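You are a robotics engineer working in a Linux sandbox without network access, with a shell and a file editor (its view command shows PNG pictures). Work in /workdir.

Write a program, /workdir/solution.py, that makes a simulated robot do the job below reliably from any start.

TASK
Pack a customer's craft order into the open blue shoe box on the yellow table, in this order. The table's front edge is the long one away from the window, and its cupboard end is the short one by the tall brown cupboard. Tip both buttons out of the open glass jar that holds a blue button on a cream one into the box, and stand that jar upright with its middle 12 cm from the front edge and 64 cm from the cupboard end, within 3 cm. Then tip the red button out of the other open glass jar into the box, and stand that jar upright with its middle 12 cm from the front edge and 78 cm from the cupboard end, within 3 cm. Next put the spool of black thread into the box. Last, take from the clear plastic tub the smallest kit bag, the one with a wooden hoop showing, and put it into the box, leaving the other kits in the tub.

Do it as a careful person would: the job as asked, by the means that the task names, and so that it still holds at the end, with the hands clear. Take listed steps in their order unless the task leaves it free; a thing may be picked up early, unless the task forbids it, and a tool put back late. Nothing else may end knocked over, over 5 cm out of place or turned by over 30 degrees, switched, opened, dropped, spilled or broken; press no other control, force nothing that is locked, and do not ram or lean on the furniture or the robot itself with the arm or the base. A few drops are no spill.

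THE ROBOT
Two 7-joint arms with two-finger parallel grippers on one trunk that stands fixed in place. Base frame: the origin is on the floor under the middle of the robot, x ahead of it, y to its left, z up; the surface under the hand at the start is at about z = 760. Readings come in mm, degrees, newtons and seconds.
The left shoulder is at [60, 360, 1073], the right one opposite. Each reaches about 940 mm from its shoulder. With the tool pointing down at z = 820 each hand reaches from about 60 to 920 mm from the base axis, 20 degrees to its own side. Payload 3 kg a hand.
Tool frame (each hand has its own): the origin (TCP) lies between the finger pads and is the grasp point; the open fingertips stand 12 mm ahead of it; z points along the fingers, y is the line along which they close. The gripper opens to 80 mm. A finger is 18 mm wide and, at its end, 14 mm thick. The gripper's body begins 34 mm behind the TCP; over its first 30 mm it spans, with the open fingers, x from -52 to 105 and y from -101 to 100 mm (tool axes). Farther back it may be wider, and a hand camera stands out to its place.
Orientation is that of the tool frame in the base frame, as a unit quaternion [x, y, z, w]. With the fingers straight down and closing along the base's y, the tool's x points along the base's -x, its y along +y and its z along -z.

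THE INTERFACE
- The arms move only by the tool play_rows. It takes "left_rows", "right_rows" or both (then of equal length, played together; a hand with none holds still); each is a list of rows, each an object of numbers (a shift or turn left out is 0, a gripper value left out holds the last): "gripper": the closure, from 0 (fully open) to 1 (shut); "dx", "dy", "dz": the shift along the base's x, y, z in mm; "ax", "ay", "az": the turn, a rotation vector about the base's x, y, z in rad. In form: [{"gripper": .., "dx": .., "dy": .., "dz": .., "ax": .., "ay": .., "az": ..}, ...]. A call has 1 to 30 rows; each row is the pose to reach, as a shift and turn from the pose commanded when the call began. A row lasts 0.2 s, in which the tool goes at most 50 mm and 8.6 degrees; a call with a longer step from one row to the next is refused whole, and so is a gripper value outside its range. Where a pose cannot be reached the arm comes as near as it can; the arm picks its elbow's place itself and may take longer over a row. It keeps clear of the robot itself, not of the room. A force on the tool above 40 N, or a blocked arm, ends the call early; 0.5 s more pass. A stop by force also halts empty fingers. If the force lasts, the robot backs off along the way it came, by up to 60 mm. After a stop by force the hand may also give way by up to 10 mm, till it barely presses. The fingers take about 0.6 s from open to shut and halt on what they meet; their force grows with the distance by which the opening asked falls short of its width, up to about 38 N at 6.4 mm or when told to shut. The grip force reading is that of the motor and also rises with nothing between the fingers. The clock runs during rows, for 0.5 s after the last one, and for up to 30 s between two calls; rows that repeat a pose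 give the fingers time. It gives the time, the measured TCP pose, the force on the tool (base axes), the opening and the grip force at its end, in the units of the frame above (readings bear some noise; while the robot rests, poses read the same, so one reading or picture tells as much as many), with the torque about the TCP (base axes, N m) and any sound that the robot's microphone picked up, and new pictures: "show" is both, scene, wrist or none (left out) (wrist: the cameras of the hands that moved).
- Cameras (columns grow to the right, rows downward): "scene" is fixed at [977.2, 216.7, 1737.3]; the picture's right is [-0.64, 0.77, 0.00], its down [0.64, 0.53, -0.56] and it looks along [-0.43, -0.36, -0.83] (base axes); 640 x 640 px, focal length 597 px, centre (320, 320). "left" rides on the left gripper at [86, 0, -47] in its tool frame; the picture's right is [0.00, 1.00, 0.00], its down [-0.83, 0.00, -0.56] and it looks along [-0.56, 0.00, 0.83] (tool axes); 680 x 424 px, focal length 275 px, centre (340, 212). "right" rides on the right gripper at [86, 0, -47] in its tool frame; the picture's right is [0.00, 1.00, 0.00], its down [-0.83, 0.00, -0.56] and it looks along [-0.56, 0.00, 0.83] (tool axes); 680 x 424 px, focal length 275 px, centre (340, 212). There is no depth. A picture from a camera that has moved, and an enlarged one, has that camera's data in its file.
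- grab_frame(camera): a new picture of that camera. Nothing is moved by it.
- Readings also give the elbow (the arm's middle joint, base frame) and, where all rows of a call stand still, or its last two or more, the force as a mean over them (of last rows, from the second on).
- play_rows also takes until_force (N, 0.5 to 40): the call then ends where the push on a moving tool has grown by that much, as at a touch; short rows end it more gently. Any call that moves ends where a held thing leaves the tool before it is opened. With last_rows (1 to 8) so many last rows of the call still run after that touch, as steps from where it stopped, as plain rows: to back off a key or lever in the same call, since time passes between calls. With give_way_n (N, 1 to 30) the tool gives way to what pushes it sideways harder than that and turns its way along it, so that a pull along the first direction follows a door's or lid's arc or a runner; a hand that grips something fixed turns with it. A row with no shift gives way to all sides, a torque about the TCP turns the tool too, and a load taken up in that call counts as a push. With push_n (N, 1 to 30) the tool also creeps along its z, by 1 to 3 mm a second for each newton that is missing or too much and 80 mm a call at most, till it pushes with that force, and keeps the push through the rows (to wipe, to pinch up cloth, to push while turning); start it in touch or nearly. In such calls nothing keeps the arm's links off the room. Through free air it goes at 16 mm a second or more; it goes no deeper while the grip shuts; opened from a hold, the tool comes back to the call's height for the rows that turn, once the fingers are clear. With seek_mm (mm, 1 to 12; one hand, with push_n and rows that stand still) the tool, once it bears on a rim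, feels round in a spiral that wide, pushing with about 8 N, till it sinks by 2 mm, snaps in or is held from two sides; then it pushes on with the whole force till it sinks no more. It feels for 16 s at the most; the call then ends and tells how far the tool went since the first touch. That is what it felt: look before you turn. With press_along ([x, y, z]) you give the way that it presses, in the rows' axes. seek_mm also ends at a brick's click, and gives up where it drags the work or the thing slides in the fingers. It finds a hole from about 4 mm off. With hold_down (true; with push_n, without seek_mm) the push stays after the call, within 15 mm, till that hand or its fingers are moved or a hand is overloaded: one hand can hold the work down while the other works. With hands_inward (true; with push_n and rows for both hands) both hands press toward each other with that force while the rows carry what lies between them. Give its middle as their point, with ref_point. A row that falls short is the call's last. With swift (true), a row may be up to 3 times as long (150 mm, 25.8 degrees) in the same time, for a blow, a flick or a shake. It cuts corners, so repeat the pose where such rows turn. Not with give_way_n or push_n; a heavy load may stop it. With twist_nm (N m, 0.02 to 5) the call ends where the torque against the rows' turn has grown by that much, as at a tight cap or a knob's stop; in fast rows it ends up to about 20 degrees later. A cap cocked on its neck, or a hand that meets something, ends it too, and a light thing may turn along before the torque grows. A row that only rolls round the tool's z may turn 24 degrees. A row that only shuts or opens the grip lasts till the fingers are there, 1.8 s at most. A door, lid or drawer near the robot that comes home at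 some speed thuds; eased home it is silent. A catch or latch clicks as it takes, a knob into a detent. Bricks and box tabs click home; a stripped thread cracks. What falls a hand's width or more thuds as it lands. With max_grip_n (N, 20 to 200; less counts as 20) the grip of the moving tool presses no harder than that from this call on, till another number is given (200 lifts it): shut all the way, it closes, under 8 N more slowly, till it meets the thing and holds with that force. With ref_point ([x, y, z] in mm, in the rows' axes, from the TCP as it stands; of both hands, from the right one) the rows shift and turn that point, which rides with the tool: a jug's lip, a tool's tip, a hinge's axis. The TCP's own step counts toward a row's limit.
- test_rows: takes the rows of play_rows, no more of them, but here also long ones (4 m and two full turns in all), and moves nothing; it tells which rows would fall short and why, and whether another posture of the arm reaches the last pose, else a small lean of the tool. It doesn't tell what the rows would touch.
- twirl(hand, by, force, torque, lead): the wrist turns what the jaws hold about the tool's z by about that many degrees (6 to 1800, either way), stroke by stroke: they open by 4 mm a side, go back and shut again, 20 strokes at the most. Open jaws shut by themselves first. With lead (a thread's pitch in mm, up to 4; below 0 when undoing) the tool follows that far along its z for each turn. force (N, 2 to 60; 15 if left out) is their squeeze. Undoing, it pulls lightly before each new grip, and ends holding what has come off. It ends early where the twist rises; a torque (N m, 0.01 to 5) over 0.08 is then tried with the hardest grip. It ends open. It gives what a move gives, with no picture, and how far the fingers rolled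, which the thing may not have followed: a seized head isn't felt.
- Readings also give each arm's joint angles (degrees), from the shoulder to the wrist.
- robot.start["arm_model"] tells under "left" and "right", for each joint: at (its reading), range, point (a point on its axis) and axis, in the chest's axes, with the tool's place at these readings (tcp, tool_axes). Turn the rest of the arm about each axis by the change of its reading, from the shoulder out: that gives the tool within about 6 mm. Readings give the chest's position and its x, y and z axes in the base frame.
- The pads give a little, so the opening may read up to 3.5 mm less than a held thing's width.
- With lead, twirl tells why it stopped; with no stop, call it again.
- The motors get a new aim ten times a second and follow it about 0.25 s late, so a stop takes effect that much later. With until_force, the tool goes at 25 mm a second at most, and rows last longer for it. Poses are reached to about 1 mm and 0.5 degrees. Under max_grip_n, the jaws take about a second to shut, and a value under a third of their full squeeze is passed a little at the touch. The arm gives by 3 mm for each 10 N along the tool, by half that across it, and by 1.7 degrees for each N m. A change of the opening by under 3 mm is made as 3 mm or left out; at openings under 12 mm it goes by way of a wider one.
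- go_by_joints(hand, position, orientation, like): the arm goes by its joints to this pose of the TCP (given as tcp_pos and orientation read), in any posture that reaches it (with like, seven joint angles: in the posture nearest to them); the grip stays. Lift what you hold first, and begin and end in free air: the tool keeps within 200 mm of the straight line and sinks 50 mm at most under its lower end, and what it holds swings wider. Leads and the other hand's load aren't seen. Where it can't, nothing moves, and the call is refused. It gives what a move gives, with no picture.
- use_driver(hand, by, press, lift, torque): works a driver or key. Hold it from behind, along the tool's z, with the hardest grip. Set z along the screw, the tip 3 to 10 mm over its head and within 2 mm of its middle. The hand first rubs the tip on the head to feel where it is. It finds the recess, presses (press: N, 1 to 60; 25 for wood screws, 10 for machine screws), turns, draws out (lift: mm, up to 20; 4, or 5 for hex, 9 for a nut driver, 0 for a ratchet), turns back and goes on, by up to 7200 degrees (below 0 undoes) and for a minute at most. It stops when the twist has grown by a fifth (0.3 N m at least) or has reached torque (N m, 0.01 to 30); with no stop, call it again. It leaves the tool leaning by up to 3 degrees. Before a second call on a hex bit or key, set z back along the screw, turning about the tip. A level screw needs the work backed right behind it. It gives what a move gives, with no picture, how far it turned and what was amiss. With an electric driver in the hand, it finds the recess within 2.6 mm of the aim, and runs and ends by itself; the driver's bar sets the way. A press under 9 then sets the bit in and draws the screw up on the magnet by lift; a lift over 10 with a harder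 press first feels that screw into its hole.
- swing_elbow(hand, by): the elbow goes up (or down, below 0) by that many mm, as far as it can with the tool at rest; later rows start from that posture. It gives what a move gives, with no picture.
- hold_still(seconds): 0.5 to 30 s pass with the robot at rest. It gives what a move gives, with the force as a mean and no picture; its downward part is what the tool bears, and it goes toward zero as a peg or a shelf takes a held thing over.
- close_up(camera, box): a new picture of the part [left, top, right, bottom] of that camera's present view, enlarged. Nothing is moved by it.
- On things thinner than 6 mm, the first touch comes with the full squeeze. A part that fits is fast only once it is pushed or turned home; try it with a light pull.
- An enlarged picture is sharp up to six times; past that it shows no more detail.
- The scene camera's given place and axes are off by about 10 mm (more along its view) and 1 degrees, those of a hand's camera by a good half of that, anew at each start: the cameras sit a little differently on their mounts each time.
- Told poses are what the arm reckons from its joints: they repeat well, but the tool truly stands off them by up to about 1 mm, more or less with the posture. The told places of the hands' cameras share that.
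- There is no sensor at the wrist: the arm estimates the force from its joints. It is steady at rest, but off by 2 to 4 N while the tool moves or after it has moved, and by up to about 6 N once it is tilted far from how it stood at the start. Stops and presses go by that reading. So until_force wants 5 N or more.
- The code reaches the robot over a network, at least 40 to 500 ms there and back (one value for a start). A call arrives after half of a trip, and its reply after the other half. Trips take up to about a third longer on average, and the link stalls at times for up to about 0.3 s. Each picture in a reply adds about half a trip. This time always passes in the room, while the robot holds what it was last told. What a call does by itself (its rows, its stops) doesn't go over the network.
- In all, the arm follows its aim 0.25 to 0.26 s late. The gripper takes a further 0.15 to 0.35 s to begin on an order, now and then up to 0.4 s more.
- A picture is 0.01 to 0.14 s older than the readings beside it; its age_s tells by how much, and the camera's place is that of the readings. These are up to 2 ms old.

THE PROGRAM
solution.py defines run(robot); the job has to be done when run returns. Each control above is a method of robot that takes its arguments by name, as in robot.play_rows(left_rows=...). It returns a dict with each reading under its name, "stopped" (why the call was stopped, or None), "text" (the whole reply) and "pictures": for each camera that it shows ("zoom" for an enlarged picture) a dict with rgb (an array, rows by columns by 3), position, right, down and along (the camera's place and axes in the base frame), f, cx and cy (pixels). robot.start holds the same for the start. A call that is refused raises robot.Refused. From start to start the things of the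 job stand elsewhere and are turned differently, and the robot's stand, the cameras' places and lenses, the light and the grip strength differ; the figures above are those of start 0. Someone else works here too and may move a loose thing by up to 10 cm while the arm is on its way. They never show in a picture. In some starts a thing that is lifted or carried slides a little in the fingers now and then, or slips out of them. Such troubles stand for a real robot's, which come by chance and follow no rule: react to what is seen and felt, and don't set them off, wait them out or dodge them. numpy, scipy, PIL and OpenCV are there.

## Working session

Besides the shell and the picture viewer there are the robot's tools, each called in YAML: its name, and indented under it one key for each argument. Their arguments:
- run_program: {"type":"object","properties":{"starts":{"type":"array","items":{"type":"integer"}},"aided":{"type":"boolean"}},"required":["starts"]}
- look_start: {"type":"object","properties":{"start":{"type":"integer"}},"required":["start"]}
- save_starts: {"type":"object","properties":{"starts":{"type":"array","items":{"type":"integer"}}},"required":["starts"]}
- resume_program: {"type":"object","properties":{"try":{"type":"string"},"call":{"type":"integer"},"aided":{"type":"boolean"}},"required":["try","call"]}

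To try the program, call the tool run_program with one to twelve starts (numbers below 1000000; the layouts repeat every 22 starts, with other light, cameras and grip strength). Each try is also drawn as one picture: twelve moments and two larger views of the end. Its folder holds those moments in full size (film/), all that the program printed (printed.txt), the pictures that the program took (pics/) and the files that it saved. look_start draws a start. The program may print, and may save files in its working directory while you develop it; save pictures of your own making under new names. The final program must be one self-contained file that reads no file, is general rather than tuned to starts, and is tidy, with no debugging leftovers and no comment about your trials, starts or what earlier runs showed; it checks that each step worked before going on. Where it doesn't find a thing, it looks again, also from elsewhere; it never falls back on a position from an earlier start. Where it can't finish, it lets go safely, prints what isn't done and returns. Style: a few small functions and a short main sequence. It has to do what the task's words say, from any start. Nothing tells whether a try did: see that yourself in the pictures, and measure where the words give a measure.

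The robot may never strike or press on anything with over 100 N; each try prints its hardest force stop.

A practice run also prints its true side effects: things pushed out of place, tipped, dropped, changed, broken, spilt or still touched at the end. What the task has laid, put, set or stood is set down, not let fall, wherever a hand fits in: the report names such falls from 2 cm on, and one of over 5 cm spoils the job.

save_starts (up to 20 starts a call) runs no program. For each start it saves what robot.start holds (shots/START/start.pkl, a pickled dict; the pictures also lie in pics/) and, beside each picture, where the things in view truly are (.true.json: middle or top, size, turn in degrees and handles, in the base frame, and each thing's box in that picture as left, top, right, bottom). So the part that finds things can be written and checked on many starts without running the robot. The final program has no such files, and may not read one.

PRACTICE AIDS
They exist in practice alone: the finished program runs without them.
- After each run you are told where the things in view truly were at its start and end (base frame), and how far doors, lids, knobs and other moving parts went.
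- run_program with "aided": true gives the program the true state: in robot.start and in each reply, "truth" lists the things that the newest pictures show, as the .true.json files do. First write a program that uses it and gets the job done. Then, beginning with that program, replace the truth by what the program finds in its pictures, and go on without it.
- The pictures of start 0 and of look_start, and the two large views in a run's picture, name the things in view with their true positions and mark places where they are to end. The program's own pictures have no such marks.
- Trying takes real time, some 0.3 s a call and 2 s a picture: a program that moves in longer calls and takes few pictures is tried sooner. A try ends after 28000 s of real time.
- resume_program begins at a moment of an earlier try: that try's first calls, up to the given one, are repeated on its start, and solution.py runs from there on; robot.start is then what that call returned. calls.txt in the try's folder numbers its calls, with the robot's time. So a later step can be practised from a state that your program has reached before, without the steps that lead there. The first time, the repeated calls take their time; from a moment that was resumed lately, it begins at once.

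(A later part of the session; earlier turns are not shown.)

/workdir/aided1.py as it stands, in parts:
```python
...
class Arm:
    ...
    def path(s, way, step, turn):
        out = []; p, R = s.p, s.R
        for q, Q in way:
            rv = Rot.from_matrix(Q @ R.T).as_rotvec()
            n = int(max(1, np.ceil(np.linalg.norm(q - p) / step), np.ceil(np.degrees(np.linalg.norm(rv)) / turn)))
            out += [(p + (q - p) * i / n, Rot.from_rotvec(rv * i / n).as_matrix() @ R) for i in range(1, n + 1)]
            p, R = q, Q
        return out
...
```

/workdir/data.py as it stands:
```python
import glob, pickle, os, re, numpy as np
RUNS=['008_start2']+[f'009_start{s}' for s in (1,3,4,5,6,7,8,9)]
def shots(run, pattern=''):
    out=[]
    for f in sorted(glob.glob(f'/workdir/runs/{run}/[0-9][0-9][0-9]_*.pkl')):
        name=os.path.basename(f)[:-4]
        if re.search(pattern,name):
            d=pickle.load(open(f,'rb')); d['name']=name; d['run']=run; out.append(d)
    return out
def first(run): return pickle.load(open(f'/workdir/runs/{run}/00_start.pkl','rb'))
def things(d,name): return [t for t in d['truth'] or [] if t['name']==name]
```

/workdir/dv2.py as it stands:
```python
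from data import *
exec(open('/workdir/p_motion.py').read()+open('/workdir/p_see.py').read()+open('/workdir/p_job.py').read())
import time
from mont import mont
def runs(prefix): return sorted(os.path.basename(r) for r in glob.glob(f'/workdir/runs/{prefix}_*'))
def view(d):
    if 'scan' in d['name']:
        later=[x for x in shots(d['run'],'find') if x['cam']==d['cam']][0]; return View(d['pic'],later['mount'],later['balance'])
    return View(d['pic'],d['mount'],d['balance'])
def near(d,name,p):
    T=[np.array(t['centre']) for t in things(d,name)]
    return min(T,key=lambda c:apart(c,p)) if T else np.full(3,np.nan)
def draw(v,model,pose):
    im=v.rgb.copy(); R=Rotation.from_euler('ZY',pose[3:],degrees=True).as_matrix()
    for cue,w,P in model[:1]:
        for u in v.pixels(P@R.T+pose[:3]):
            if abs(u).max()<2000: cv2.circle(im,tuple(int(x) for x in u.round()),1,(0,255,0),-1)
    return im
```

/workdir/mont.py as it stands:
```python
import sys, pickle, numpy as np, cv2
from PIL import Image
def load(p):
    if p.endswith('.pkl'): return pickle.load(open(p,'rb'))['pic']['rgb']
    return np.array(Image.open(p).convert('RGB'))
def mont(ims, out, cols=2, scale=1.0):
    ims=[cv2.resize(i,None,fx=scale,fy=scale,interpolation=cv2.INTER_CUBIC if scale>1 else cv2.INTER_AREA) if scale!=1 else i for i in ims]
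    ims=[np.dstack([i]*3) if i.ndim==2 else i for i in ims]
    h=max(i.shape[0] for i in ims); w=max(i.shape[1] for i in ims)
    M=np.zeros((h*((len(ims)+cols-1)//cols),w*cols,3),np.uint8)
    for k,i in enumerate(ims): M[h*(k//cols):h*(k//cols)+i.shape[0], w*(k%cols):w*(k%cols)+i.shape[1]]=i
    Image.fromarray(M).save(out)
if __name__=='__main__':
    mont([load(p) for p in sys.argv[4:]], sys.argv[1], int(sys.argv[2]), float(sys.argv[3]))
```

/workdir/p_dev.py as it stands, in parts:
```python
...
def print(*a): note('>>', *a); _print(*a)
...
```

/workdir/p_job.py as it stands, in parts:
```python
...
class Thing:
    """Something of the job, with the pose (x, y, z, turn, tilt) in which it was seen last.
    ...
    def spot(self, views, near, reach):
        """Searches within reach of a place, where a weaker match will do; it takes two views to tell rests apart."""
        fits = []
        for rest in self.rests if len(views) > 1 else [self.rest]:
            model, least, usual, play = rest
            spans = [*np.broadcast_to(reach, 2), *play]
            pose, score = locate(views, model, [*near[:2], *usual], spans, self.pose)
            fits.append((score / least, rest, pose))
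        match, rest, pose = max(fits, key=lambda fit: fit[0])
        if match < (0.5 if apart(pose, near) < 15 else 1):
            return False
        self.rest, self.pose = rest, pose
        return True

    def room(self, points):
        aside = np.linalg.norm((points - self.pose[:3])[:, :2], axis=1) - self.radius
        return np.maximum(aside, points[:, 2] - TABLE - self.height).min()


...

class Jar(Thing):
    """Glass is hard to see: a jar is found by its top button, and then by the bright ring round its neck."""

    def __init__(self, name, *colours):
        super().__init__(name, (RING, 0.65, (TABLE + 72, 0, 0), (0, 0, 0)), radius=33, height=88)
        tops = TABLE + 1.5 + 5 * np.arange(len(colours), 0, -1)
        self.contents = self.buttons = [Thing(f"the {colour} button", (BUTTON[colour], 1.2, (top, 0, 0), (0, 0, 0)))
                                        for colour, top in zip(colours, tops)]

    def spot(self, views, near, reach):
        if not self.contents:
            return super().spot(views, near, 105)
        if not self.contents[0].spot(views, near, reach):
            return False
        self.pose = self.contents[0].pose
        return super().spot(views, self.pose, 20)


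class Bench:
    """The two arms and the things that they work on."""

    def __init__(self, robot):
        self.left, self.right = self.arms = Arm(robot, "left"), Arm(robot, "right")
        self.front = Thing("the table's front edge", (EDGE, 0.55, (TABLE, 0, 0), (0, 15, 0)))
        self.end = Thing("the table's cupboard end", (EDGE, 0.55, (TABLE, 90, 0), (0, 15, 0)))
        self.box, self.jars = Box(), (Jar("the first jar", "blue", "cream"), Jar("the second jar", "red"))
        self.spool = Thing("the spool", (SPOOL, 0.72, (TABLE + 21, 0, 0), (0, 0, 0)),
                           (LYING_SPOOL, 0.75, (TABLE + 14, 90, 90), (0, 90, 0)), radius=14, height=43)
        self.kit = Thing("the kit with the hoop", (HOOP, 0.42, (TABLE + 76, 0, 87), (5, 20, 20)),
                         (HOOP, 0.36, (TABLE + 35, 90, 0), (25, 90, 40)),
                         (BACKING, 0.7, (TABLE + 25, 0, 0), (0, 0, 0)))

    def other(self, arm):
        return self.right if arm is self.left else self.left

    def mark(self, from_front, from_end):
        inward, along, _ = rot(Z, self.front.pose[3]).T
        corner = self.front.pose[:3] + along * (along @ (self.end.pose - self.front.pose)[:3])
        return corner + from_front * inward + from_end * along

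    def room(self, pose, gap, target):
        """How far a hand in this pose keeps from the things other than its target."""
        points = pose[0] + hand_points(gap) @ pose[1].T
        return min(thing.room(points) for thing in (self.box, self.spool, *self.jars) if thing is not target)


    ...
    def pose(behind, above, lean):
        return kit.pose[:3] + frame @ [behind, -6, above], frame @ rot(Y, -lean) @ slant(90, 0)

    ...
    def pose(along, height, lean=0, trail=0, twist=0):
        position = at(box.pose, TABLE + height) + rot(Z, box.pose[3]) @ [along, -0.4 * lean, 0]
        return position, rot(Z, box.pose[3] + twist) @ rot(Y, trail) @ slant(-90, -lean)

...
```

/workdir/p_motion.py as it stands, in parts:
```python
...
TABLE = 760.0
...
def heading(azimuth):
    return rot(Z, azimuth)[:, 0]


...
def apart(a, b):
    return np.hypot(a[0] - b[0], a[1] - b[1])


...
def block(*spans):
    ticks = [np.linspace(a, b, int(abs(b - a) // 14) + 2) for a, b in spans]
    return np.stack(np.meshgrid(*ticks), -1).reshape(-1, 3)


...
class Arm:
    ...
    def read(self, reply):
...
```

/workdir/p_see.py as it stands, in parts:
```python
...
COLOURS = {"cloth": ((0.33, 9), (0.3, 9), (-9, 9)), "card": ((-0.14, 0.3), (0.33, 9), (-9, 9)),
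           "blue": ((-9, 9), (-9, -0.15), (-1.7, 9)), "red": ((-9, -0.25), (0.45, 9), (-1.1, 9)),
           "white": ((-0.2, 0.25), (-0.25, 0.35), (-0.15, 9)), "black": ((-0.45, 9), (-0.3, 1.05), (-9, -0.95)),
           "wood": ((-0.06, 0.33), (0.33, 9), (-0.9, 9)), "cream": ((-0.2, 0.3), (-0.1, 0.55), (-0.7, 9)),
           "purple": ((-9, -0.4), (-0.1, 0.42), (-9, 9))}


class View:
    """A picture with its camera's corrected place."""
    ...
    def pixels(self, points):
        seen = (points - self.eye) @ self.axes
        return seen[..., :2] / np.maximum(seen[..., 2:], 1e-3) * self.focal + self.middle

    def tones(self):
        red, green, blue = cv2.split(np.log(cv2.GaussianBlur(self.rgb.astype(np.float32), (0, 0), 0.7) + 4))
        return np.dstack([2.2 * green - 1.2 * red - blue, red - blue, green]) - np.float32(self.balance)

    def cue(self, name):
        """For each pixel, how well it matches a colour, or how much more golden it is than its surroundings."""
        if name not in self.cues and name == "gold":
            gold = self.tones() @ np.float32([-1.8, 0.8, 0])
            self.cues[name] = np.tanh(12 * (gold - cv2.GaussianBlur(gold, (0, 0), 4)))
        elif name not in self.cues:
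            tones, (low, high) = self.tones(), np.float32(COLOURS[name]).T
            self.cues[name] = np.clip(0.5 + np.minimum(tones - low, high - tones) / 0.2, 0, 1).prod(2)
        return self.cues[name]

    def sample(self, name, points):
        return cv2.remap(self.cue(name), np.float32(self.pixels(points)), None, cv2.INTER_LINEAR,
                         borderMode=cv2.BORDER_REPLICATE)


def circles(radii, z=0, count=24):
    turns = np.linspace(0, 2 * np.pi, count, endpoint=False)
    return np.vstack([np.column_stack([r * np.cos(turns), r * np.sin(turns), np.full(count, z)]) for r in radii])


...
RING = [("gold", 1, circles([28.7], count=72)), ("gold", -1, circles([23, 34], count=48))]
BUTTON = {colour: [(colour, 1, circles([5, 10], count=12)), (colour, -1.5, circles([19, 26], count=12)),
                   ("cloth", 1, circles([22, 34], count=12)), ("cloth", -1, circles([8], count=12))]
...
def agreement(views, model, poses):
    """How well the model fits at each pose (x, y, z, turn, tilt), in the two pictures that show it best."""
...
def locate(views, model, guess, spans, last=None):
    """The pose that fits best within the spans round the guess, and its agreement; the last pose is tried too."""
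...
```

```bash
cd /workdir; for r in 3 5; do grep -E "LYING|>> lean|held_look|seize|run-set_down|SPOT the first|run-find look" runs/035_start$r/log.txt | cut -c1-170 | sed 's/q=\[[^]]*\]//' | tail -n +6; done
```

```text
#29 run-set_down play l t=68.7 p=[640,124,828] Fz=-0.9 gap=79.9/0.1  
>> LYING 59 [634.0, 112.0, 792.0] -36.0 91
>> lean 10.0
#42 run-seize play l t=88.1 p=[652,142,795] Fz=0.6 gap=54.6/31.2  
#45 run-held_look look right jar[501,112,953]t31 button[498,105,918]t120 button[503,109,920]t120
#46 run-set_down play l t=97.8 p=[505,98,877] Fz=-8.8 gap=54.6/31.0  
#47 run-set_down play l t=100.2 p=[505,98,843] Fz=-7.0 gap=54.6/31.1  stopped in row 9 (left hand): the force on the tool changed by as much as 
#48 run-set_down play l t=101.5 p=[505,99,842] Fz=-4.2 gap=79.6/0.0  
#52 run-find look left jar[496,138,804] button[496,115,778]t90 button[502,120,778]t90
    SPOT the first jar [495,139,832,0,0] s=1.19 err=[-1,1]
    SPOT the first jar [495,139,832,0,0] s=0.92 err=[-1,1]
#58 take_jar-seize play l t=117.3 p=[495,142,842] Fz=-6.9 gap=55.2/30.9  
#61 run-set_down play l t=123.4 p=[536,128,865] Fz=0.6 gap=54.6/29.4  
#62 run-set_down play l t=125.7 p=[536,128,834] Fz=1.0 gap=54.6/28.7  stopped in row 8 (left hand): the force on the tool changed by as much as 
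#63 run-set_down play l t=127.0 p=[536,128,832] Fz=2.7 gap=79.4/0.0  
>> LYING 272 [536.0, 130.0, 792.0] 177.0 91
>> lean -20.0
#76 run-seize play l t=150.4 p=[537,95,794] Fz=2.5 gap=56.1/31.1  
#80 run-held_look look right jar[506,95,949]t1 button[507,72,922]t90 button[513,77,923]t90
#81 run-set_down play l t=157.4 p=[505,98,876] Fz=-9.1 gap=55.4/29.6  
#82 run-set_down play l t=160.0 p=[505,99,840] Fz=-5.3 gap=55.4/29.0  stopped in row 10 (left hand): the force on the tool changed by as much
#83 run-set_down play l t=161.3 p=[505,99,838] Fz=-5.9 gap=80.1/0.0  
#87 run-find look left jar[507,97,804] button[508,74,778]t90 button[504,78,778]t90
    SPOT the first jar [507,98,832,0,0] s=0.91 err=[0,1]
    SPOT the first jar [507,98,832,0,0] s=0.97 err=[0,1]
#93 take_jar-seize play l t=177.8 p=[506,100,843] Fz=-6.7 gap=55.0/30.9  
#103 run-set_down play l t=202.9 p=[546,88,865] Fz=-0.1 gap=53.5/26.3  
#104 run-set_down play l t=205.2 p=[547,87,832] Fz=-1.0 gap=53.5/26.4  stopped in row 9 (left hand): the force on the tool changed by as much 
#105 run-set_down play l t=206.5 p=[547,87,830] Fz=0.6 gap=80.1/0.0  
>> LYING 201 [557.0, 104.0, 793.0] -75.0 90
>> lean -20.0
#118 run-seize play l t=230.8 p=[524,91,795] Fz=-0.3 gap=56.5/31.5  
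#121 run-held_look look right jar[508,85,949]t27
#122 run-set_down play l t=238.6 p=[504,99,876] Fz=-8.3 gap=55.2/26.6  
#123 run-set_down play l t=240.9 p=[506,98,847] Fz=-7.3 gap=55.2/26.2  stopped in row 8 (left hand): the force on the tool changed by as much a
#124 run-set_down play l t=242.2 p=[505,98,845] Fz=-7.3 gap=80.1/0.2  
#128 run-find look left jar[514,61,804]
    SPOT the first jar [514,62,832,0,0] s=1.04 err=[0,1]
#45 run-set_down play l t=94.8 p=[596,98,831] Fz=-1.9 gap=79.8/0.0  
>> LYING 175 [600.0, 100.0, 792.0] 79.0 91
>> lean -20.0
#58 run-seize play l t=119.6 p=[566,103,796] Fz=-1.7 gap=55.3/33.7  
#61 run-held_look look right jar[507,92,948]t2 button[509,69,927]t91 button[514,79,911]t2
#62 run-set_down play l t=127.4 p=[506,95,878] Fz=-1.1 gap=55.3/33.7  
#63 run-set_down play l t=129.9 p=[506,96,841] Fz=-0.2 gap=55.3/33.0  stopped in row 9 (left hand): the force on the tool changed by as much as 
#64 run-set_down play l t=131.2 p=[506,96,839] Fz=-0.3 gap=80.1/0.0  
#68 run-find look left jar[508,94,804] button[509,70,783]t90 button[514,80,766]
    SPOT the first jar [509,94,832,0,0] s=0.93 err=[1,0]
    SPOT the first jar [509,93,832,0,0] s=0.98 err=[1,-1]
#76 take_jar-seize play l t=147.8 p=[508,96,843] Fz=-0.7 gap=54.9/34.1  
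#79 run-set_down play l t=154.2 p=[540,126,865] Fz=-4.0 gap=54.9/33.8  
#80 run-set_down play l t=156.6 p=[542,126,832] Fz=-3.4 gap=54.9/33.8  stopped in row 9 (left hand): the force on the tool changed by as much as
#81 run-set_down play l t=157.9 p=[542,126,830] Fz=-1.8 gap=79.8/0.1  
>> LYING 281 [542.0, 127.0, 792.0] -173.0 91
>> lean -20.0
#94 run-seize play l t=181.9 p=[548,92,795] Fz=-0.4 gap=56.0/34.2  
#97 run-held_look look right jar[507,93,950]t2 button[510,70,924]t91 button[515,75,924]t91
#98 run-set_down play l t=188.8 p=[505,96,876] Fz=-1.6 gap=56.0/34.2  
#99 run-set_down play l t=191.4 p=[506,95,840] Fz=0.9 gap=56.0/33.6  stopped in row 10 (left hand): the force on the tool changed by as much as
#100 run-set_down play l t=192.7 p=[506,95,837] Fz=1.2 gap=80.1/0.0  
#104 run-find look left jar[509,93,804] button[511,70,778]t90 button[503,75,778]t89
    SPOT the first jar [510,93,832,0,0] s=1.05 err=[1,0]
    SPOT the first jar [510,93,832,0,0] s=1.06 err=[1,0]
#110 take_jar-seize play l t=209.2 p=[508,95,843] Fz=-0.7 gap=54.9/34.3  
#120 run-set_down play l t=235.8 p=[598,116,865] Fz=-2.5 gap=54.9/33.6  
#121 run-set_down play l t=238.4 p=[598,116,827] Fz=-3.3 gap=54.9/32.9  stopped in row 10 (left hand): the force on the tool changed by as much 
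#122 run-set_down play l t=239.8 p=[598,116,826] Fz=-0.9 gap=79.8/0.0  
>> LYING 42 [592.0, 95.0, 793.0] 125.0 90
>> lean -10.0
#135 run-seize play l t=259.8 p=[618,118,795] Fz=0.5 gap=56.3/34.4  
#138 run-held_look look right jar[509,86,949]t24
#139 run-set_down play l t=270.1 p=[505,96,877] Fz=-0.8 gap=54.9/29.7  
#140 run-set_down play l t=272.4 p=[506,96,846] Fz=0.1 gap=55.3/29.9  stopped in row 9 (left hand): the force on the tool changed by as much as
#141 run-set_down play l t=273.7 p=[506,96,844] Fz=0.1 gap=80.1/0.1  
#145 run-find look left jar[514,67,804]
    SPOT the first jar [515,67,832,0,0] s=1.02 err=[1,0]
```

```bash
cd /workdir; cat > t3.py <<'E'
from dv2 import *
import re
def groups(prefix):
    out=[]
    for r in runs(prefix):
        S=shots(r,'lying_look'); L=re.findall(r'>> LYING (\d+) \[(.*?)\] \S+ (\S+)',open(f'runs/{r}/log.txt').read())
        G=[]; last=-9
        for d in S:
            n=int(d['name'][:3])
            if n-last>4: G.append([])
            G[-1].append(d); last=n
        for g,(turn,c,tilt) in zip(G,L): out.append((r,g,float(turn),np.array(eval(c)),tilt))
    return out
if __name__=='__main__':
    ims=[]
    for r,g,turn,c,tilt in groups('035'):
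        if tilt=='0': continue
        for d in g[:2]:
            v=view(d); u=v.pixels(c); x,y=int(u[0]),int(u[1]); ims.append(cv2.copyMakeBorder(v.rgb,100,100,100,100,cv2.BORDER_CONSTANT)[y+20:y+180,x+20:x+180])
    mont(ims,'v/a.png',4,2)
E
python t3.py
```

```text
(no output)
```

View /workdir/v/a.png

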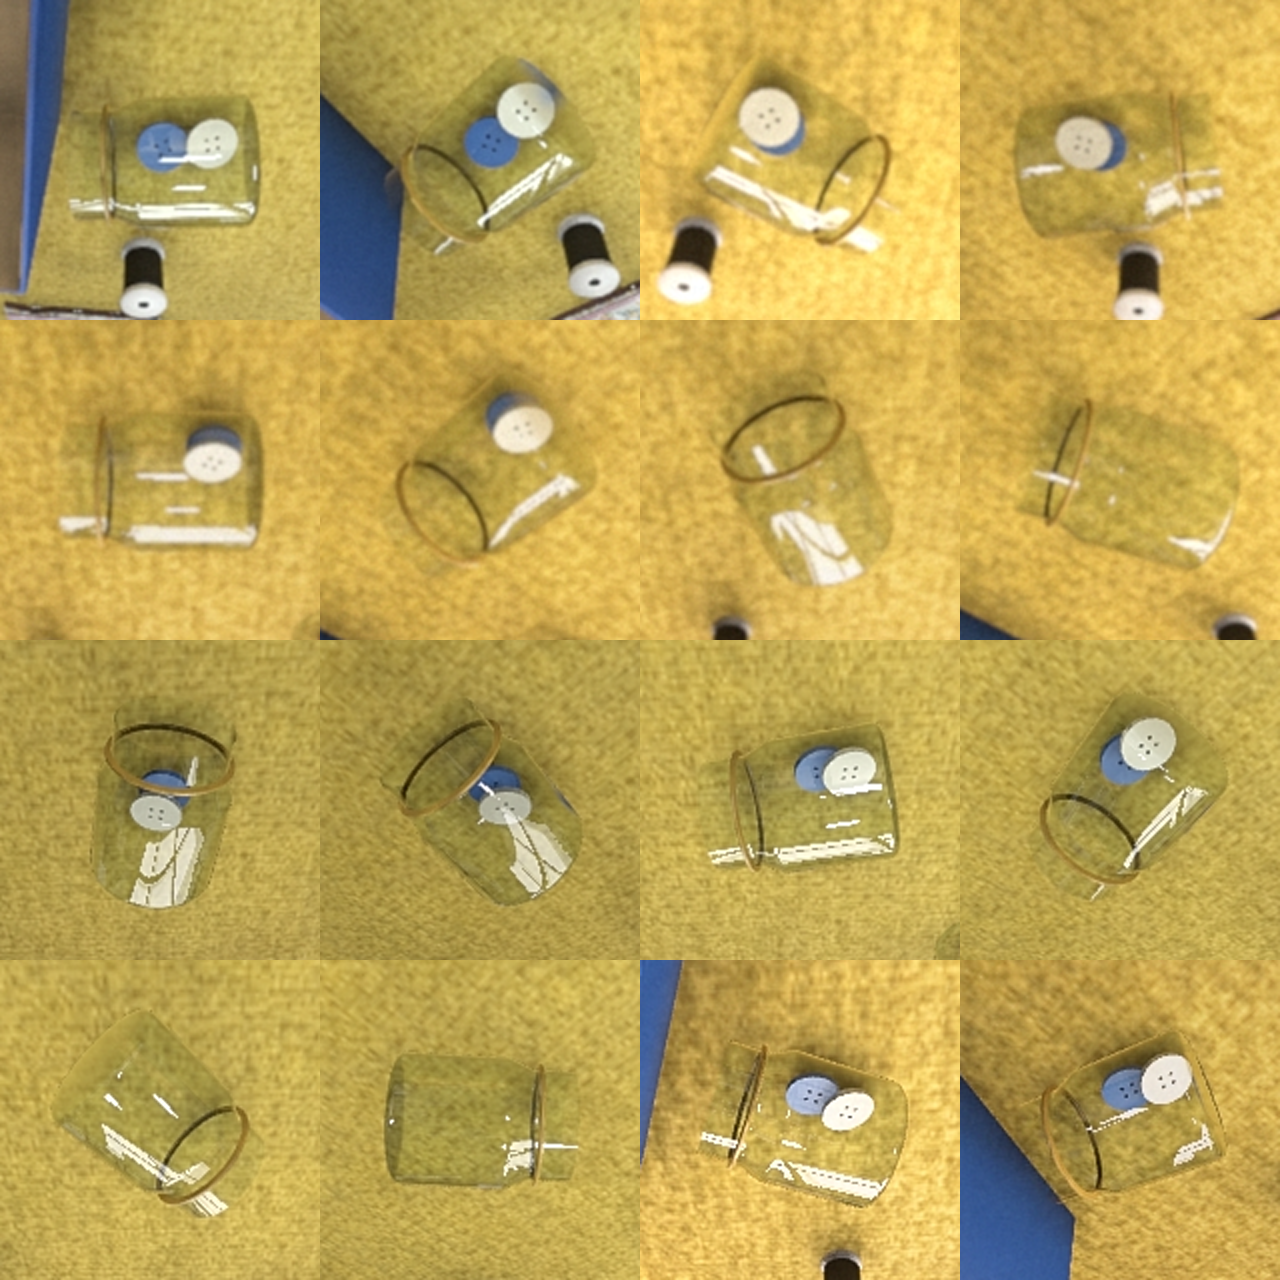

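```bash
cd /workdir; cat > t4.py <<'E'
from t3 import *
import dv2,sys
_cue=View.cue
def cue(self,name):
    if name not in self.cues and isinstance(name,tuple):
        mix,gain,sigma=name; tone=self.tones()@np.float32(mix)
        self.cues[name]=np.tanh(gain*(tone-cv2.GaussianBlur(tone,(0,0),sigma)))
    return _cue(self,name)
View.cue=cue
G=[g for g in groups('035') if g[4]!='0']
S={int(d['name'][:3]):d for d in shots('034_start27','find')}
G.append(('034_27',[S[68],S[72],S[62],S[66]],-23,np.array([724,94,792.]),'91'))
G=[(r,[view(d) for d in g],turn,c) for r,g,turn,c,_ in G]
if __name__=='__main__':
  for r,V,turn,c in G:
    ring=c+28*heading(turn)
    out=f'{r:11s} {turn:4.0f}'
    for nm,M in dict(gold=RING,dark=RING+[(((0,0,-1),6,4),1,circles([28.7],count=72)),(((0,0,-1),6,4),-1,circles([23,34],count=48))]).items():
        p,s=locate(V[:2],M,[*ring[:2],793,turn,90],[20,20,0,25,0]); q,s2=locate(V[:2],M,[c[0]+20,c[1]-20,793,90,90],[105,105,0,90,0])
        out+=f' | {nm} {s:.2f} d={(p-np.r_[ring,turn,90]).round()[[0,1,3]]} wide {s2:.2f} {apart(p,q):.0f}'
    R=Rotation.from_euler('ZY',p[3:],degrees=True).as_matrix(); body=np.vstack([circles([12,22],z,8) for z in(-20,-35,-50,-60)])
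    for mix in((0,-1,0),(0,-1,-1),(1,-1,-1),(0,0,-1)):
        out+=' %.2f'%np.mean([v.sample((mix,8,30),(body@R.T+p[:3])[None]).mean()-v.sample((mix,8,30),((body*[1,1,-1])@R.T+p[:3])[None]).mean() for v in V[:2]])
    print(out, 'upright %.2f'%locate(V[:2],RING,[*c[:2],832,0,0],[60,60,0,0,0])[1])
E
python t4.py
```

```text
035_start2   288 | gold 0.42 d=[-9.  3. 25.] wide 0.43 11 | dark 0.50 d=[-7.  0. -8.] wide 0.43 96 0.33 0.20 0.12 -0.24 upright 0.27
035_start3    59 | gold 0.29 d=[ 2. -0. -3.] wide 0.31 127 | dark 0.57 d=[ 0. -1. -3.] wide 0.55 121 0.22 0.62 0.45 0.16 upright 0.25
035_start3   272 | gold 0.31 d=[-0.  0. -6.] wide 0.31 29 | dark 0.55 d=[-3.  2. -4.] wide 0.39 63 0.41 0.79 0.67 0.37 upright 0.24
035_start3   201 | gold 0.36 d=[ 2.  3. -0.] wide 0.31 68 | dark 0.82 d=[-0.  2. -2.] wide 0.81 0 0.11 0.30 0.45 0.10 upright 0.18
035_start5   175 | gold 0.70 d=[  0.   0. -10.] wide 0.37 12 | dark 0.99 d=[ 0.  2. -4.] wide 0.37 12 0.37 0.58 0.20 -0.01 upright 0.22
035_start5   281 | gold 0.45 d=[-3.  0. -6.] wide 0.45 0 | dark 0.90 d=[-1.  1. -1.] wide 0.90 0 0.37 0.78 0.54 0.31 upright 0.22
035_start5    42 | gold 0.30 d=[-16.  -2.   6.] wide 0.41 21 | dark 0.67 d=[-1. -1. -1.] wide 0.67 0 0.15 0.56 0.72 0.41 upright 0.19
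035_start6   251 | gold 0.44 d=[0. 1. 0.] wide 0.44 0 | dark 0.50 d=[-1.  2. -0.] wide 0.48 24 -0.15 -0.19 -0.28 -0.41 upright 0.26
034_27       -23 | gold 0.31 d=[-10.  -1.  13.] wide 0.45 86 | dark 0.86 d=[-2.  0. -4.] wide 0.86 0 -0.46 -0.17 0.39 0.13 upright 0.30
```

```bash
cd /workdir; cat > t5.py <<'E'
from t4 import *
P=[]
for r,V,turn,c in G:
    ring=c+28*heading(turn)
    M=RING+[(((0,0,-1),6,4),1,circles([28.7],count=72)),(((0,0,-1),6,4),-1,circles([23,34],count=48))]
    p,s=locate(V,M,[*ring[:2],793,turn,90],[8,8,0,12,0]); P.append(p)
    R=Rotation.from_euler('ZY',p[3:],degrees=True).as_matrix(); body=np.vstack([circles([8,16,24],z,12) for z in range(-60,-15,5)])
    for v in V[:2]:
        T=v.tones(); cl=v.cue('cloth')
        def get(pts):
            u=np.float32(v.pixels(pts))[None]; t=cv2.remap(T,u,None,cv2.INTER_LINEAR)[0]; w=cv2.remap(cl,u,None,cv2.INTER_LINEAR)[0]
            return np.median(t[w>.5],0),w.mean()
        a,wa=get(body@R.T+p[:3]); b,wb=get(c+circles([62,70],0,40))
        print(r,(a-b).round(2),round(wa,2),round(wb,2),end='  ')
    print()
pickle.dump(P,open('lyingP.pkl','wb'))
# ring halves
for (r,V,turn,c),p in zip(G,P):
    R=Rotation.from_euler('ZY',p[3:],degrees=True).as_matrix(); pts=circles([28.7],count=12)@R.T+p[:3]
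    print(r,'gold',np.mean([v.sample('gold',pts[None])[0] for v in V[:2]],0).round(1),'dark',np.mean([v.sample(((0,0,-1),6,4),pts[None])[0] for v in V[:2]],0).round(1))
E
python - <<'E'
import numpy as np; np.set_printoptions(linewidth=250,suppress=True)
import sys; sys.path.insert(0,'/workdir')
exec(open('/workdir/t5.py').read())
E
```

```text
035_start2 [ 0.02 -0.08 -0.11] 0.37 0.75  035_start2 [ 0.05 -0.02 -0.27] 0.45 0.76  
035_start3 [ 0.05 -0.03 -0.11] 0.54 0.94  035_start3 [ 0.05 -0.03 -0.11] 0.61 0.93  
035_start3 [-0.01 -0.11 -0.04] 0.59 1.0  035_start3 [ 0.05 -0.03 -0.12] 0.71 1.0  
035_start3 [ 0.01 -0.06 -0.08] 0.75 0.94  035_start3 [ 0.08 -0.   -0.09] 0.99 0.98  
035_start5 [ 0.03 -0.05 -0.15] 0.4 0.93  035_start5 [ 0.05 -0.04 -0.14] 0.52 0.95  
035_start5 [ 0.02 -0.09 -0.13] 0.56 1.0  035_start5 [ 0.03 -0.06 -0.22] 0.6 1.0  
035_start5 [ 0.07 -0.02 -0.14] 0.91 0.97  035_start5 [ 0.08 -0.02 -0.12] 1.0 1.0  
035_start6 [ 0.03 -0.06 -0.04] 0.57 0.96  035_start6 [ 0.03 -0.06 -0.07] 0.59 0.81  
034_27 [ 0.05 -0.04 -0.15] 0.66 0.82  034_27 [ 0.04 -0.05 -0.22] 0.63 0.83  
035_start2 gold [ 0.2  0.  -0.3  0.8 -0.1  0.3  0.8 -0.2 -0.1  0.   0.4  0.1] dark [ 0.7  0.7  0.2 -0.7  0.7  0.6 -0.1 -0.2  0.3 -0.1 -0.3  0.7]
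035_start3 gold [ 0.3  0.1 -0.1  0.3  0.4  0.6  0.9  0.6  0.3  0.7  0.   0.2] dark [ 0.5  0.6  0.7  0.7  0.4  0.4  0.4  0.3  0.3 -0.3  0.7  0.6]
035_start3 gold [ 0.5  0.  -0.1  0.1  0.6  0.9  0.8  0.7 -0.   0.1  0.4 -0. ] dark [ 0.6  0.5  0.7  0.8  0.  -0.4 -0.1  0.4  0.6  0.8  0.2  0.5]
035_start3 gold [-0.5 -0.3 -0.4  0.2  0.3  0.6  0.8  0.7  0.5  0.4  0.2 -0.7] dark [0.9 0.7 0.6 0.1 0.3 0.8 0.6 0.5 0.5 0.7 0.7 0.9]
035_start5 gold [ 0.2 -0.   0.1  0.5  0.8  0.8  0.9  0.8  0.7  0.4  0.   0.2] dark [ 0.6  0.7  0.6  0.5  0.3 -0.   0.1  0.   0.2  0.6  0.5  0.5]
035_start5 gold [ 0.8 -0.2 -0.6  0.3 -0.3  0.4  0.9  0.8  0.8  0.5  0.3 -0.2] dark [0.8 0.7 0.7 0.3 0.3 0.7 0.4 0.4 0.6 0.8 0.5 0.8]
035_start5 gold [-0.2 -0.1  0.1  0.5  0.9  0.8  0.4  0.5 -0.4  0.6  0.  -0.2] dark [0.8 0.7 0.6 0.8 0.2 0.4 0.6 0.7 0.7 0.7 0.1 0.9]
035_start6 gold [ 0.8  0.1 -0.1  0.8  0.5  0.9  0.9  0.8  0.8  0.2  0.4  0.2] dark [ 0.7  0.4  0.6  0.7  0.3 -0.5 -0.7 -0.4 -0.2  0.5  0.6  0.7]
034_27 gold [-1.  -0.9  0.8 -0.9  1.  -0.6 -0.3  0.7 -0.9 -0.5 -0.3 -0.6] dark [1.  1.  0.4 0.8 1.  0.5 1.  0.9 0.9 0.6 0.7 0.8]
```

```bash
cd /workdir; cat > t6.py <<'E'
from t4 import *
import time
P=pickle.load(open('lyingP.pkl','rb'))
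DARK=((0,0,-1),6,4); GLASS=((1.8,-.8,-1),4,30)
def half(radii,side,count): c=circles(radii,count=count); return c[side*c[:,0]>=0]
body=np.vstack([circles([22],z,8) for z in(-15,-35,-55)])
beside=np.vstack([block((0,0),(y,y),(-10,-66)) for y in(-44,44)])
ringm=[('gold',.5,half([28.7],-1,48)),('gold',-.5,half([23,34],-1,32)),(DARK,.5,half([28.7],1,48)),(DARK,-.5,half([23,34],1,32))]
ringn=[('gold',.4,circles([28.7],count=48)),('gold',-.4,circles([23,34],count=32)),(DARK,.6,circles([28.7],count=48)),(DARK,-.6,circles([23,34],count=32))]
MODELS=dict(a=ringm+[(GLASS,.5,body),(GLASS,-.5,beside),('cloth',.3,beside)],
 b=ringn+[(GLASS,.5,body),(GLASS,-.5,beside),('cloth',.3,beside)],
 c=ringm+[(GLASS,.8,body),(GLASS,-.8,beside),('cloth',.5,beside),('cloth',.2,body)])
rng=np.random.default_rng(0)
for nm,M in MODELS.items():
  print(nm)
  for (r,V,turn,c),p in zip(G,P):
    out=f'{r:11s} {turn:4.0f}'
    q,s=locate(V[:2],M,p,[4,4,0,8,0]); out+=f' true {s:.2f} flip {locate(V[:2],M,p+[0,0,0,180,0],[4,4,0,8,0])[1]:.2f} |'
    for k in range(4):
        t=time.time(); q,s=locate(V[2*(k%2):][:2],M,[*(p[:2]+rng.uniform(-80,80,2)),793,0,90],[105,105,0,180,0]); out+=f' {s:.2f} {apart(p,q):3.0f} {(q[3]-p[3]+180)%360-180:4.0f};'
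    print(out,round(time.time()-t,1))
E
python t6.py
```

```text
a
035_start2   288 true 0.86 flip 0.56 | 0.87  59  158; 0.96 131 -103; 0.87  59  158; 1.01  73   73; 0.6
035_start3    59 true 0.75 flip 0.76 | 0.84 153  -31; 0.80  39 -152; 0.77 181   58; 0.80  39 -152; 0.6
035_start3   272 true 0.80 flip 0.80 | 0.77  29 -145; 0.86   0 -175; 0.88 173   48; 0.96   1    6; 0.6
035_start3   201 true 1.22 flip 1.14 | 1.14   1 -180; 1.00   1    1; 0.78  70  173; 0.86  27   -7; 0.5
035_start5   175 true 1.61 flip 1.56 | 1.61   1    0; 1.11   1  178; 0.90  43 -178; 0.90  39  172; 0.5
035_start5   281 true 0.96 flip 0.98 | 0.90  43  138; 1.08   1  179; 0.77  20    2; 1.09   1  175; 0.6
035_start5    42 true 1.07 flip 0.94 | 0.77  47 -105; 0.81  18   19; 1.07   2    3; 0.97   2    2; 0.6
035_start6   251 true 0.87 flip 0.71 | 0.77  10   20; 0.96 147  176; 0.78  48  177; 0.96 147  176; 0.6
034_27       -23 true 1.09 flip 1.01 | 1.10   1   10; 0.92 158   16; 1.01   1 -174; 0.82  54   24; 0.6
b
035_start2   288 true 0.80 flip 0.37 | 0.80   1    1; 0.89  52   72; 0.78 179  -69; 0.88  55   56; 0.7
035_start3    59 true 0.66 flip 0.67 | 0.66  96  161; 0.70 140  -56; 0.65  34 -139; 0.61  63  130; 0.9
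035_start3   272 true 0.65 flip 0.65 | 0.68  48  170; 0.80   1    6; 0.78 189   16; 0.71  27   64; 0.8
035_start3   201 true 1.04 flip 0.94 | 0.71  32  -11; 0.80  45  174; 1.04   1    1; 0.80  45  174; 0.8
035_start5   175 true 1.00 flip 0.91 | 0.91   0 -179; 0.77  40  174; 0.75  16   -3; 0.77  40  174; 0.8
035_start5   281 true 0.85 flip 0.87 | 0.87   1  178; 0.89   0    3; 0.69 188 -124; 0.89   1    3; 0.9
035_start5    42 true 0.87 flip 0.78 | 0.87   1    3; 0.67  25   29; 0.87   1    3; 0.67  58 -134; 0.9
035_start6   251 true 0.60 flip 0.44 | 0.72 114   52; 0.85  60   94; 0.68  71 -117; 0.85 101   68; 0.8
034_27       -23 true 1.05 flip 1.01 | 0.84 125 -156; 0.69   1    5; 1.05   0    3; 0.74 197  120; 0.9
c
035_start2   288 true 1.42 flip 0.71 | 1.44  58  158; 1.48 161 -111; 1.44  58  158; 1.52 109   73; 0.6
035_start3    59 true 1.09 flip 1.16 | 1.32  34 -143; 1.29  39 -149; 1.19  59   90; 1.19  52  -56; 0.7
035_start3   272 true 1.18 flip 1.22 | 1.27  40 -157; 1.43   1    7; 1.24  19  174; 1.36   9   45; 0.7
035_start3   201 true 1.75 flip 1.63 | 1.75   1    2; 1.61   1   -0; 1.35  31  -12; 1.62   1    0; 0.7
035_start5   175 true 2.06 flip 2.04 | 2.04   1  179; 1.60   1    0; 2.06   1    1; 1.60   1  178; 0.7
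035_start5   281 true 1.30 flip 1.42 | 1.40  43 -165; 1.57   2    2; 1.40  43 -165; 1.57   1  175; 0.7
035_start5    42 true 1.57 flip 1.37 | 1.57   2    3; 1.39  18   17; 1.24 116  165; 1.39  18   17; 0.6
035_start6   251 true 1.21 flip 0.94 | 1.25  47   41; 1.40  58   94; 1.25  46   27; 1.40  58   93; 0.6
034_27       -23 true 1.54 flip 1.33 | 1.43 125 -155; 1.28  11   43; 1.47  58   15; 1.30  54   25; 0.6
```

```bash
cd /workdir; cat > t7.py <<'E'
from t4 import *
import time,sys
P=pickle.load(open('lyingP.pkl','rb'))
_c2=View.cue
def cue(self,name):
    if name not in self.cues and name=='plain':
        tones=cv2.GaussianBlur(self.tones(),(0,0),2); cloth=self.cue('cloth')[...,None]+1e-3
        around=cv2.GaussianBlur(tones*cloth,(0,0),30)/cv2.GaussianBlur(cloth,(0,0),30)[...,None]
        self.cues[name]=self.cue('cloth')*np.clip(1-((tones-around)@np.float32([1.8,-.8,-1]))/0.15,0,1)
    if name not in self.cues and name=='plain2':
        tone=self.tones()@np.float32([1.8,-.8,-1])
        self.cues[name]=self.cue('cloth')*np.clip(1-(cv2.GaussianBlur(tone,(0,0),2)-cv2.GaussianBlur(tone,(0,0),30))/0.2,0,1)
    return _c2(self,name)
View.cue=cue
DARK=((0,0,-1),6,4)
def half(radii,side,count): c=circles(radii,count=count); return c[side*c[:,0]>=0]
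body=np.vstack([circles([22],z,8) for z in(-15,-35,-55)])
floor=block((23,23),(0,0),(-58,-16))
beside=np.vstack([block((0,0),(y,y),(-10,-66)) for y in(-44,44)]+[block((0,0),(-20,20),(-90,-90))])
ringm=[('gold',.5,half([28.7],-1,48)),('gold',-.5,half([23,34],-1,32)),(DARK,.5,half([28.7],1,48)),(DARK,-.5,half([23,34],1,32))]
MODELS=dict(a=ringm+[('plain',-1,body),('plain',.7,beside)],b=ringm+[('plain2',-1,body),('plain2',.7,beside)],
 c=ringm+[('cloth',-.5,floor),('cloth',-.5,body),('cloth',.7,beside)])
if __name__=='__main__':
 rng=np.random.default_rng(0)
 for nm,M in MODELS.items():
  print(nm)
  for (r,V,turn,c),p in zip(G,P):
    out=f'{r:11s} {turn:4.0f}'
    q,s=locate(V[:2],M,p,[4,4,0,8,0]); out+=f' true {s:.2f} flip {locate(V[:2],M,p+[0,0,0,180,0],[4,4,0,8,0])[1]:.2f} |'
    for k in range(4):
        t=time.time(); q,s=locate(V[2*(k%2):][:2],M,[*(p[:2]+rng.uniform(-80,80,2)),793,0,90],[105,105,0,180,0]); out+=f' {s:.2f} {apart(p,q):3.0f} {(q[3]-p[3]+180)%360-180:4.0f};'
    print(out,round(time.time()-t,1))
E
python t7.py
```

```text
a
035_start2   288 true 0.88 flip 0.37 | 0.69  18  -19; 0.99   1   -7; 0.69  19  -22; 0.99   1   -6; 0.4
035_start3    59 true 0.76 flip 0.27 | 0.50  29  -67; 0.67  39 -174; 0.61 172  138; 0.69  48 -176; 0.5
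035_start3   272 true 0.80 flip 0.31 | 0.62  15    1; 0.66  56 -177; 0.80   0    1; 0.91   0    4; 0.5
035_start3   201 true 0.93 flip 0.61 | 0.93   1    1; 0.60  48  169; 0.50  41  166; 0.60  48  169; 0.5
035_start5   175 true 1.61 flip 1.12 | 1.61   1   -1; 0.74  43  177; 1.61   1   -1; 0.79  39  172; 0.5
035_start5   281 true 1.06 flip 0.50 | 0.63  54 -176; 1.16   2    0; 1.06   1   -1; 1.16   2    0; 0.5
035_start5    42 true 1.00 flip 0.51 | 0.52  15    2; 0.89   2    2; 1.00   1    2; 0.89   2    2; 0.4
035_start6   251 true 0.81 flip 0.47 | 0.81   2    3; 0.77   1    2; 0.53  86   85; 0.56 145   -1; 0.5
034_27       -23 true 0.97 flip 0.66 | 0.71  57 -176; 0.72   3    1; 0.98   1    9; 0.72 153    4; 0.5
b
035_start2   288 true 0.83 flip 0.30 | 0.67  15   -9; 0.94   1   -7; 0.57  40   58; 0.94   1   -7; 0.4
035_start3    59 true 0.80 flip 0.25 | 0.53  24  -49; 0.68   1    1; 0.80   0    1; 0.60  30  -94; 0.4
035_start3   272 true 0.83 flip 0.30 | 0.82   0    1; 0.90   1    4; 0.83   0    1; 0.59  65  176; 0.5
035_start3   201 true 0.90 flip 0.59 | 0.44  49  167; 0.67   1    4; 0.90   1    1; 0.46 180   42; 0.5
035_start5   175 true 1.61 flip 1.09 | 0.76  69  167; 1.08   1   -1; 0.73  21    5; 1.08   1   -1; 0.5
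035_start5   281 true 1.08 flip 0.48 | 1.08   1   -1; 1.15   2    1; 1.08   1   -1; 1.15   2    1; 0.4
035_start5    42 true 0.95 flip 0.49 | 0.95   1    2; 0.82   2    2; 0.95   1    2; 0.61  16   10; 0.4
035_start6   251 true 0.77 flip 0.28 | 0.64 141    6; 0.64  72   96; 0.77   2    2; 0.64  72   96; 0.4
034_27       -23 true 0.98 flip 0.68 | 0.72  57 -175; 0.64   4   -1; 0.98   1    9; 0.64   4   -1; 0.4
c
035_start2   288 true 0.84 flip 0.28 | 0.84   2   -7; 0.91   2   -8; 0.77   6  -16; 0.91   2   -9; 0.4
035_start3    59 true 0.73 flip 0.18 | 0.40  79  102; 0.61   1    3; 0.67 172  140; 0.49 175   34; 0.4
035_start3   272 true 0.62 flip 0.19 | 0.60   3   -5; 0.65   1   -1; 0.60   3   -5; 0.65   1   -1; 0.4
035_start3   201 true 0.39 flip 0.39 | 0.39   1 -180; 0.20  57   13; 0.57 160 -141; 0.38 163  -67; 0.5
035_start5   175 true 1.33 flip 0.82 | 0.54  89  167; 0.92   1   -1; 1.33   1   -2; 0.92   1   -1; 0.5
035_start5   281 true 0.93 flip 0.34 | 0.93   1   -1; 0.98   1   -6; 0.93   1   -1; 0.98   1   -5; 0.4
035_start5    42 true 0.36 flip 0.31 | 0.35 176  104; 0.39 158  -85; 0.32  60 -164; 0.42 190  109; 0.5
035_start6   251 true 0.84 flip 0.18 | 0.59   9  -19; 0.64  71   91; 0.84   2    2; 0.84   1    2; 0.5
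034_27       -23 true 0.86 flip 0.53 | 0.82   2   16; 0.77   3   -0; 0.86   1    6; 0.77   3    0; 0.5
```

```bash
cd /workdir; python - <<'E'
s=open('p_see.py').read()
s=s.replace('''           "purple": ((-9, -0.4), (-0.1, 0.42), (-9, 9))}
''','''           "purple": ((-9, -0.4), (-0.1, 0.42), (-9, 9))}
# Mixes of these tones by which a pixel may stand out, and the width of its surroundings.
CONTRASTS = {"gold": ((-21.6, 9.6, 0), 4), "dark": ((0, 0, -6), 4), "glass": ((9, -4, -5), 30)}
''')
old=s[s.index('    def cue(self, name):'):s.index('    def sample(')]
new='''    def cue(self, name):
        """For each pixel, how well it matches a colour, stands out, or shows cloth that no glass dulls."""
        if name in self.cues:
            return self.cues[name]
        if name in COLOURS:
            tones, (low, high) = self.tones(), np.float32(COLOURS[name]).T
            cue = np.clip(0.5 + np.minimum(tones - low, high - tones) / 0.2, 0, 1).prod(2)
        elif name in CONTRASTS:
            tone = self.tones() @ np.float32(CONTRASTS[name][0])
            cue = np.tanh(tone - cv2.GaussianBlur(tone, (0, 0), CONTRASTS[name][1]))
        else:
            cue = self.cue("cloth") * np.minimum(1 - cv2.GaussianBlur(self.cue("glass"), (0, 0), 2), 1)
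        return self.cues.setdefault(name, cue)

'''
s=s.replace(old,new)
s=s.replace('''BUTTON = {''','''HALF_RING, HALF_BORDER = (ring[ring[:, 0] >= 0] for ring in (circles([28.7], 28, 48), circles([23, 34], 28, 32)))
LYING_JAR = [("dark", 0.5, HALF_RING), ("dark", -0.5, HALF_BORDER),
             ("gold", 0.5, HALF_RING * [-1, 1, 1]), ("gold", -0.5, HALF_BORDER * [-1, 1, 1]),
             ("bare", -1, np.vstack([circles([22], z, 8) for z in (13, -7, -27)])),
             ("bare", 0.7, np.vstack([block((0, 0), (y, y), (18, -38)) for y in (-44, 44)] + [circles([14], -62, 4)]))]
BUTTON = {''')
open('p_see.py','w').write(s)
s=open('p_job.py').read()
s=s.replace('''        """Searches within reach of a place, where a weaker match will do; it takes two views to tell rests apart."""''',
'''        """Searches within reach of a place; a weaker match will do if the thing is unchanged. Rests take two views."""''')
s=s.replace("if match < (0.5 if apart(pose, near) < 15 else 1):","if match < (0.5 if rest is self.rest and apart(pose, near) < 15 else 1):")
old=s[s.index('class Jar(Thing):'):s.index('class Bench:')]
new='''class Jar(Thing):
    """Glass is hard to see: a jar is found by its top button, and then by the bright ring round its neck."""

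    def __init__(self, name, *colours):
        super().__init__(name, (RING, 0.65, (TABLE + 72, 0, 0), (0, 0, 0)),
                         (LYING_JAR, 0.62, (TABLE + 33, 0, 90), (0, 180, 0)), radius=33, height=88)
        tops = TABLE + 1.5 + 5 * np.arange(len(colours), 0, -1)
        self.contents = self.buttons = [Thing(f"the {colour} button", (BUTTON[colour], 1.2, (top, 0, 0), (0, 0, 0)))
                                        for colour, top in zip(colours, tops)]
        self.top = None

    def spot(self, views, near, reach):
        self.top = next((button for button in self.contents if button.spot(views, near, reach)), None)
        if self.top and super().spot(views, self.top.pose, 25):
            return True
        return self.pose is not None and super().spot(views, near, 105)


'''
s=s.replace(old,new)
s=s.replace('''    def room(self, points):
        aside''','''    def lies(self):
        return abs(self.pose[4] - self.rests[0][2][2]) > 45

    def room(self, points):
        aside''')
open('p_job.py','w').write(s)
E
cat > t8.py <<'E'
from t3 import *
import dv2
P=pickle.load(open('lyingP.pkl','rb'))
G=[g for g in groups('035') if g[4]!='0']
S={int(d['name'][:3]):d for d in shots('034_start27','find')}
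G.append(('034_27',[S[68],S[72],S[62],S[66]],-23,np.array([724,94,792.]),'91'))
rng=np.random.default_rng(1)
for (r,g,turn,c,_),p in zip(G,P):
    V=[view(d) for d in g]; mid=p[:3]-28*heading(p[3]); out=f'{r:11s}'
    for k in range(4):
        jar=Jar('j','blue','cream'); jar.pose=np.r_[mid[:2]+rng.uniform(-80,80,2),832,0,0]
        if not things(g[0],'coat button') or min(apart(t['centre'],c) for t in things(g[0],'coat button'))>50: jar.contents=[]
        W=V[2*(k%2):][:2]; ok=jar.spot(W,jar.pose,130)
        sc=agreement(W,jar.rest[0],jar.pose[None])[0]
        out+=f" | {(jar.top.name[4:9] if jar.top else '-'):5s} {int(ok)} {int(jar.lies())} s={sc:.2f} d={apart(jar.pose,mid):3.0f} a={(jar.pose[3]-p[3]+180)%360-180:4.0f}"
    print(out)
E
python t8.py
```

```text
035_start2  | blue  1 1 s=0.80 d=  5 a=  -7 | blue  1 1 s=0.86 d=  5 a=  -7 | blue  1 1 s=0.80 d=  5 a=  -7 | blue  1 1 s=0.86 d=  4 a=  -7
035_start3  | cream 1 1 s=0.73 d=  2 a=   2 | cream 0 0 s=-0.02 d= 41 a= -56 | cream 1 1 s=0.73 d=  2 a=   2 | cream 0 0 s=0.04 d= 32 a= -56
035_start3  | cream 1 1 s=0.75 d=  1 a=   1 | cream 1 1 s=0.85 d=  2 a=   4 | cream 1 1 s=0.75 d=  1 a=   1 | cream 1 1 s=0.85 d=  2 a=   4
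035_start3  | -     1 1 s=0.85 d=  1 a=   0 | -     0 0 s=0.08 d= 36 a= 162 | -     1 1 s=0.85 d=  1 a=   1 | -     0 0 s=-0.03 d= 62 a= 162
035_start5  | blue  1 1 s=1.61 d=  1 a=  -1 | blue  1 1 s=1.02 d=  2 a=  -2 | blue  1 1 s=1.61 d=  1 a=  -1 | blue  1 1 s=1.02 d=  2 a=  -2
035_start5  | blue  1 1 s=1.00 d=  1 a=  -1 | blue  1 1 s=1.05 d=  3 a=  -5 | blue  1 1 s=1.00 d=  1 a=  -1 | blue  1 1 s=1.05 d=  3 a=  -5
035_start5  | -     1 1 s=0.87 d=  2 a=   2 | -     0 0 s=0.04 d= 54 a= -40 | -     1 1 s=0.87 d=  2 a=   2 | -     1 1 s=0.67 d=  3 a=   1
035_start6  | blue  1 1 s=0.72 d=  1 a=   2 | blue  0 0 s=-0.02 d= 60 a= 113 | blue  1 1 s=0.72 d=  1 a=   2 | blue  0 0 s=0.11 d= 42 a= 113
034_27      | cream 1 1 s=0.98 d=  5 a=   9 | cream 1 1 s=0.70 d=  3 a=   0 | cream 1 1 s=0.98 d=  5 a=   9 | cream 1 1 s=0.70 d=  3 a=  -0
```

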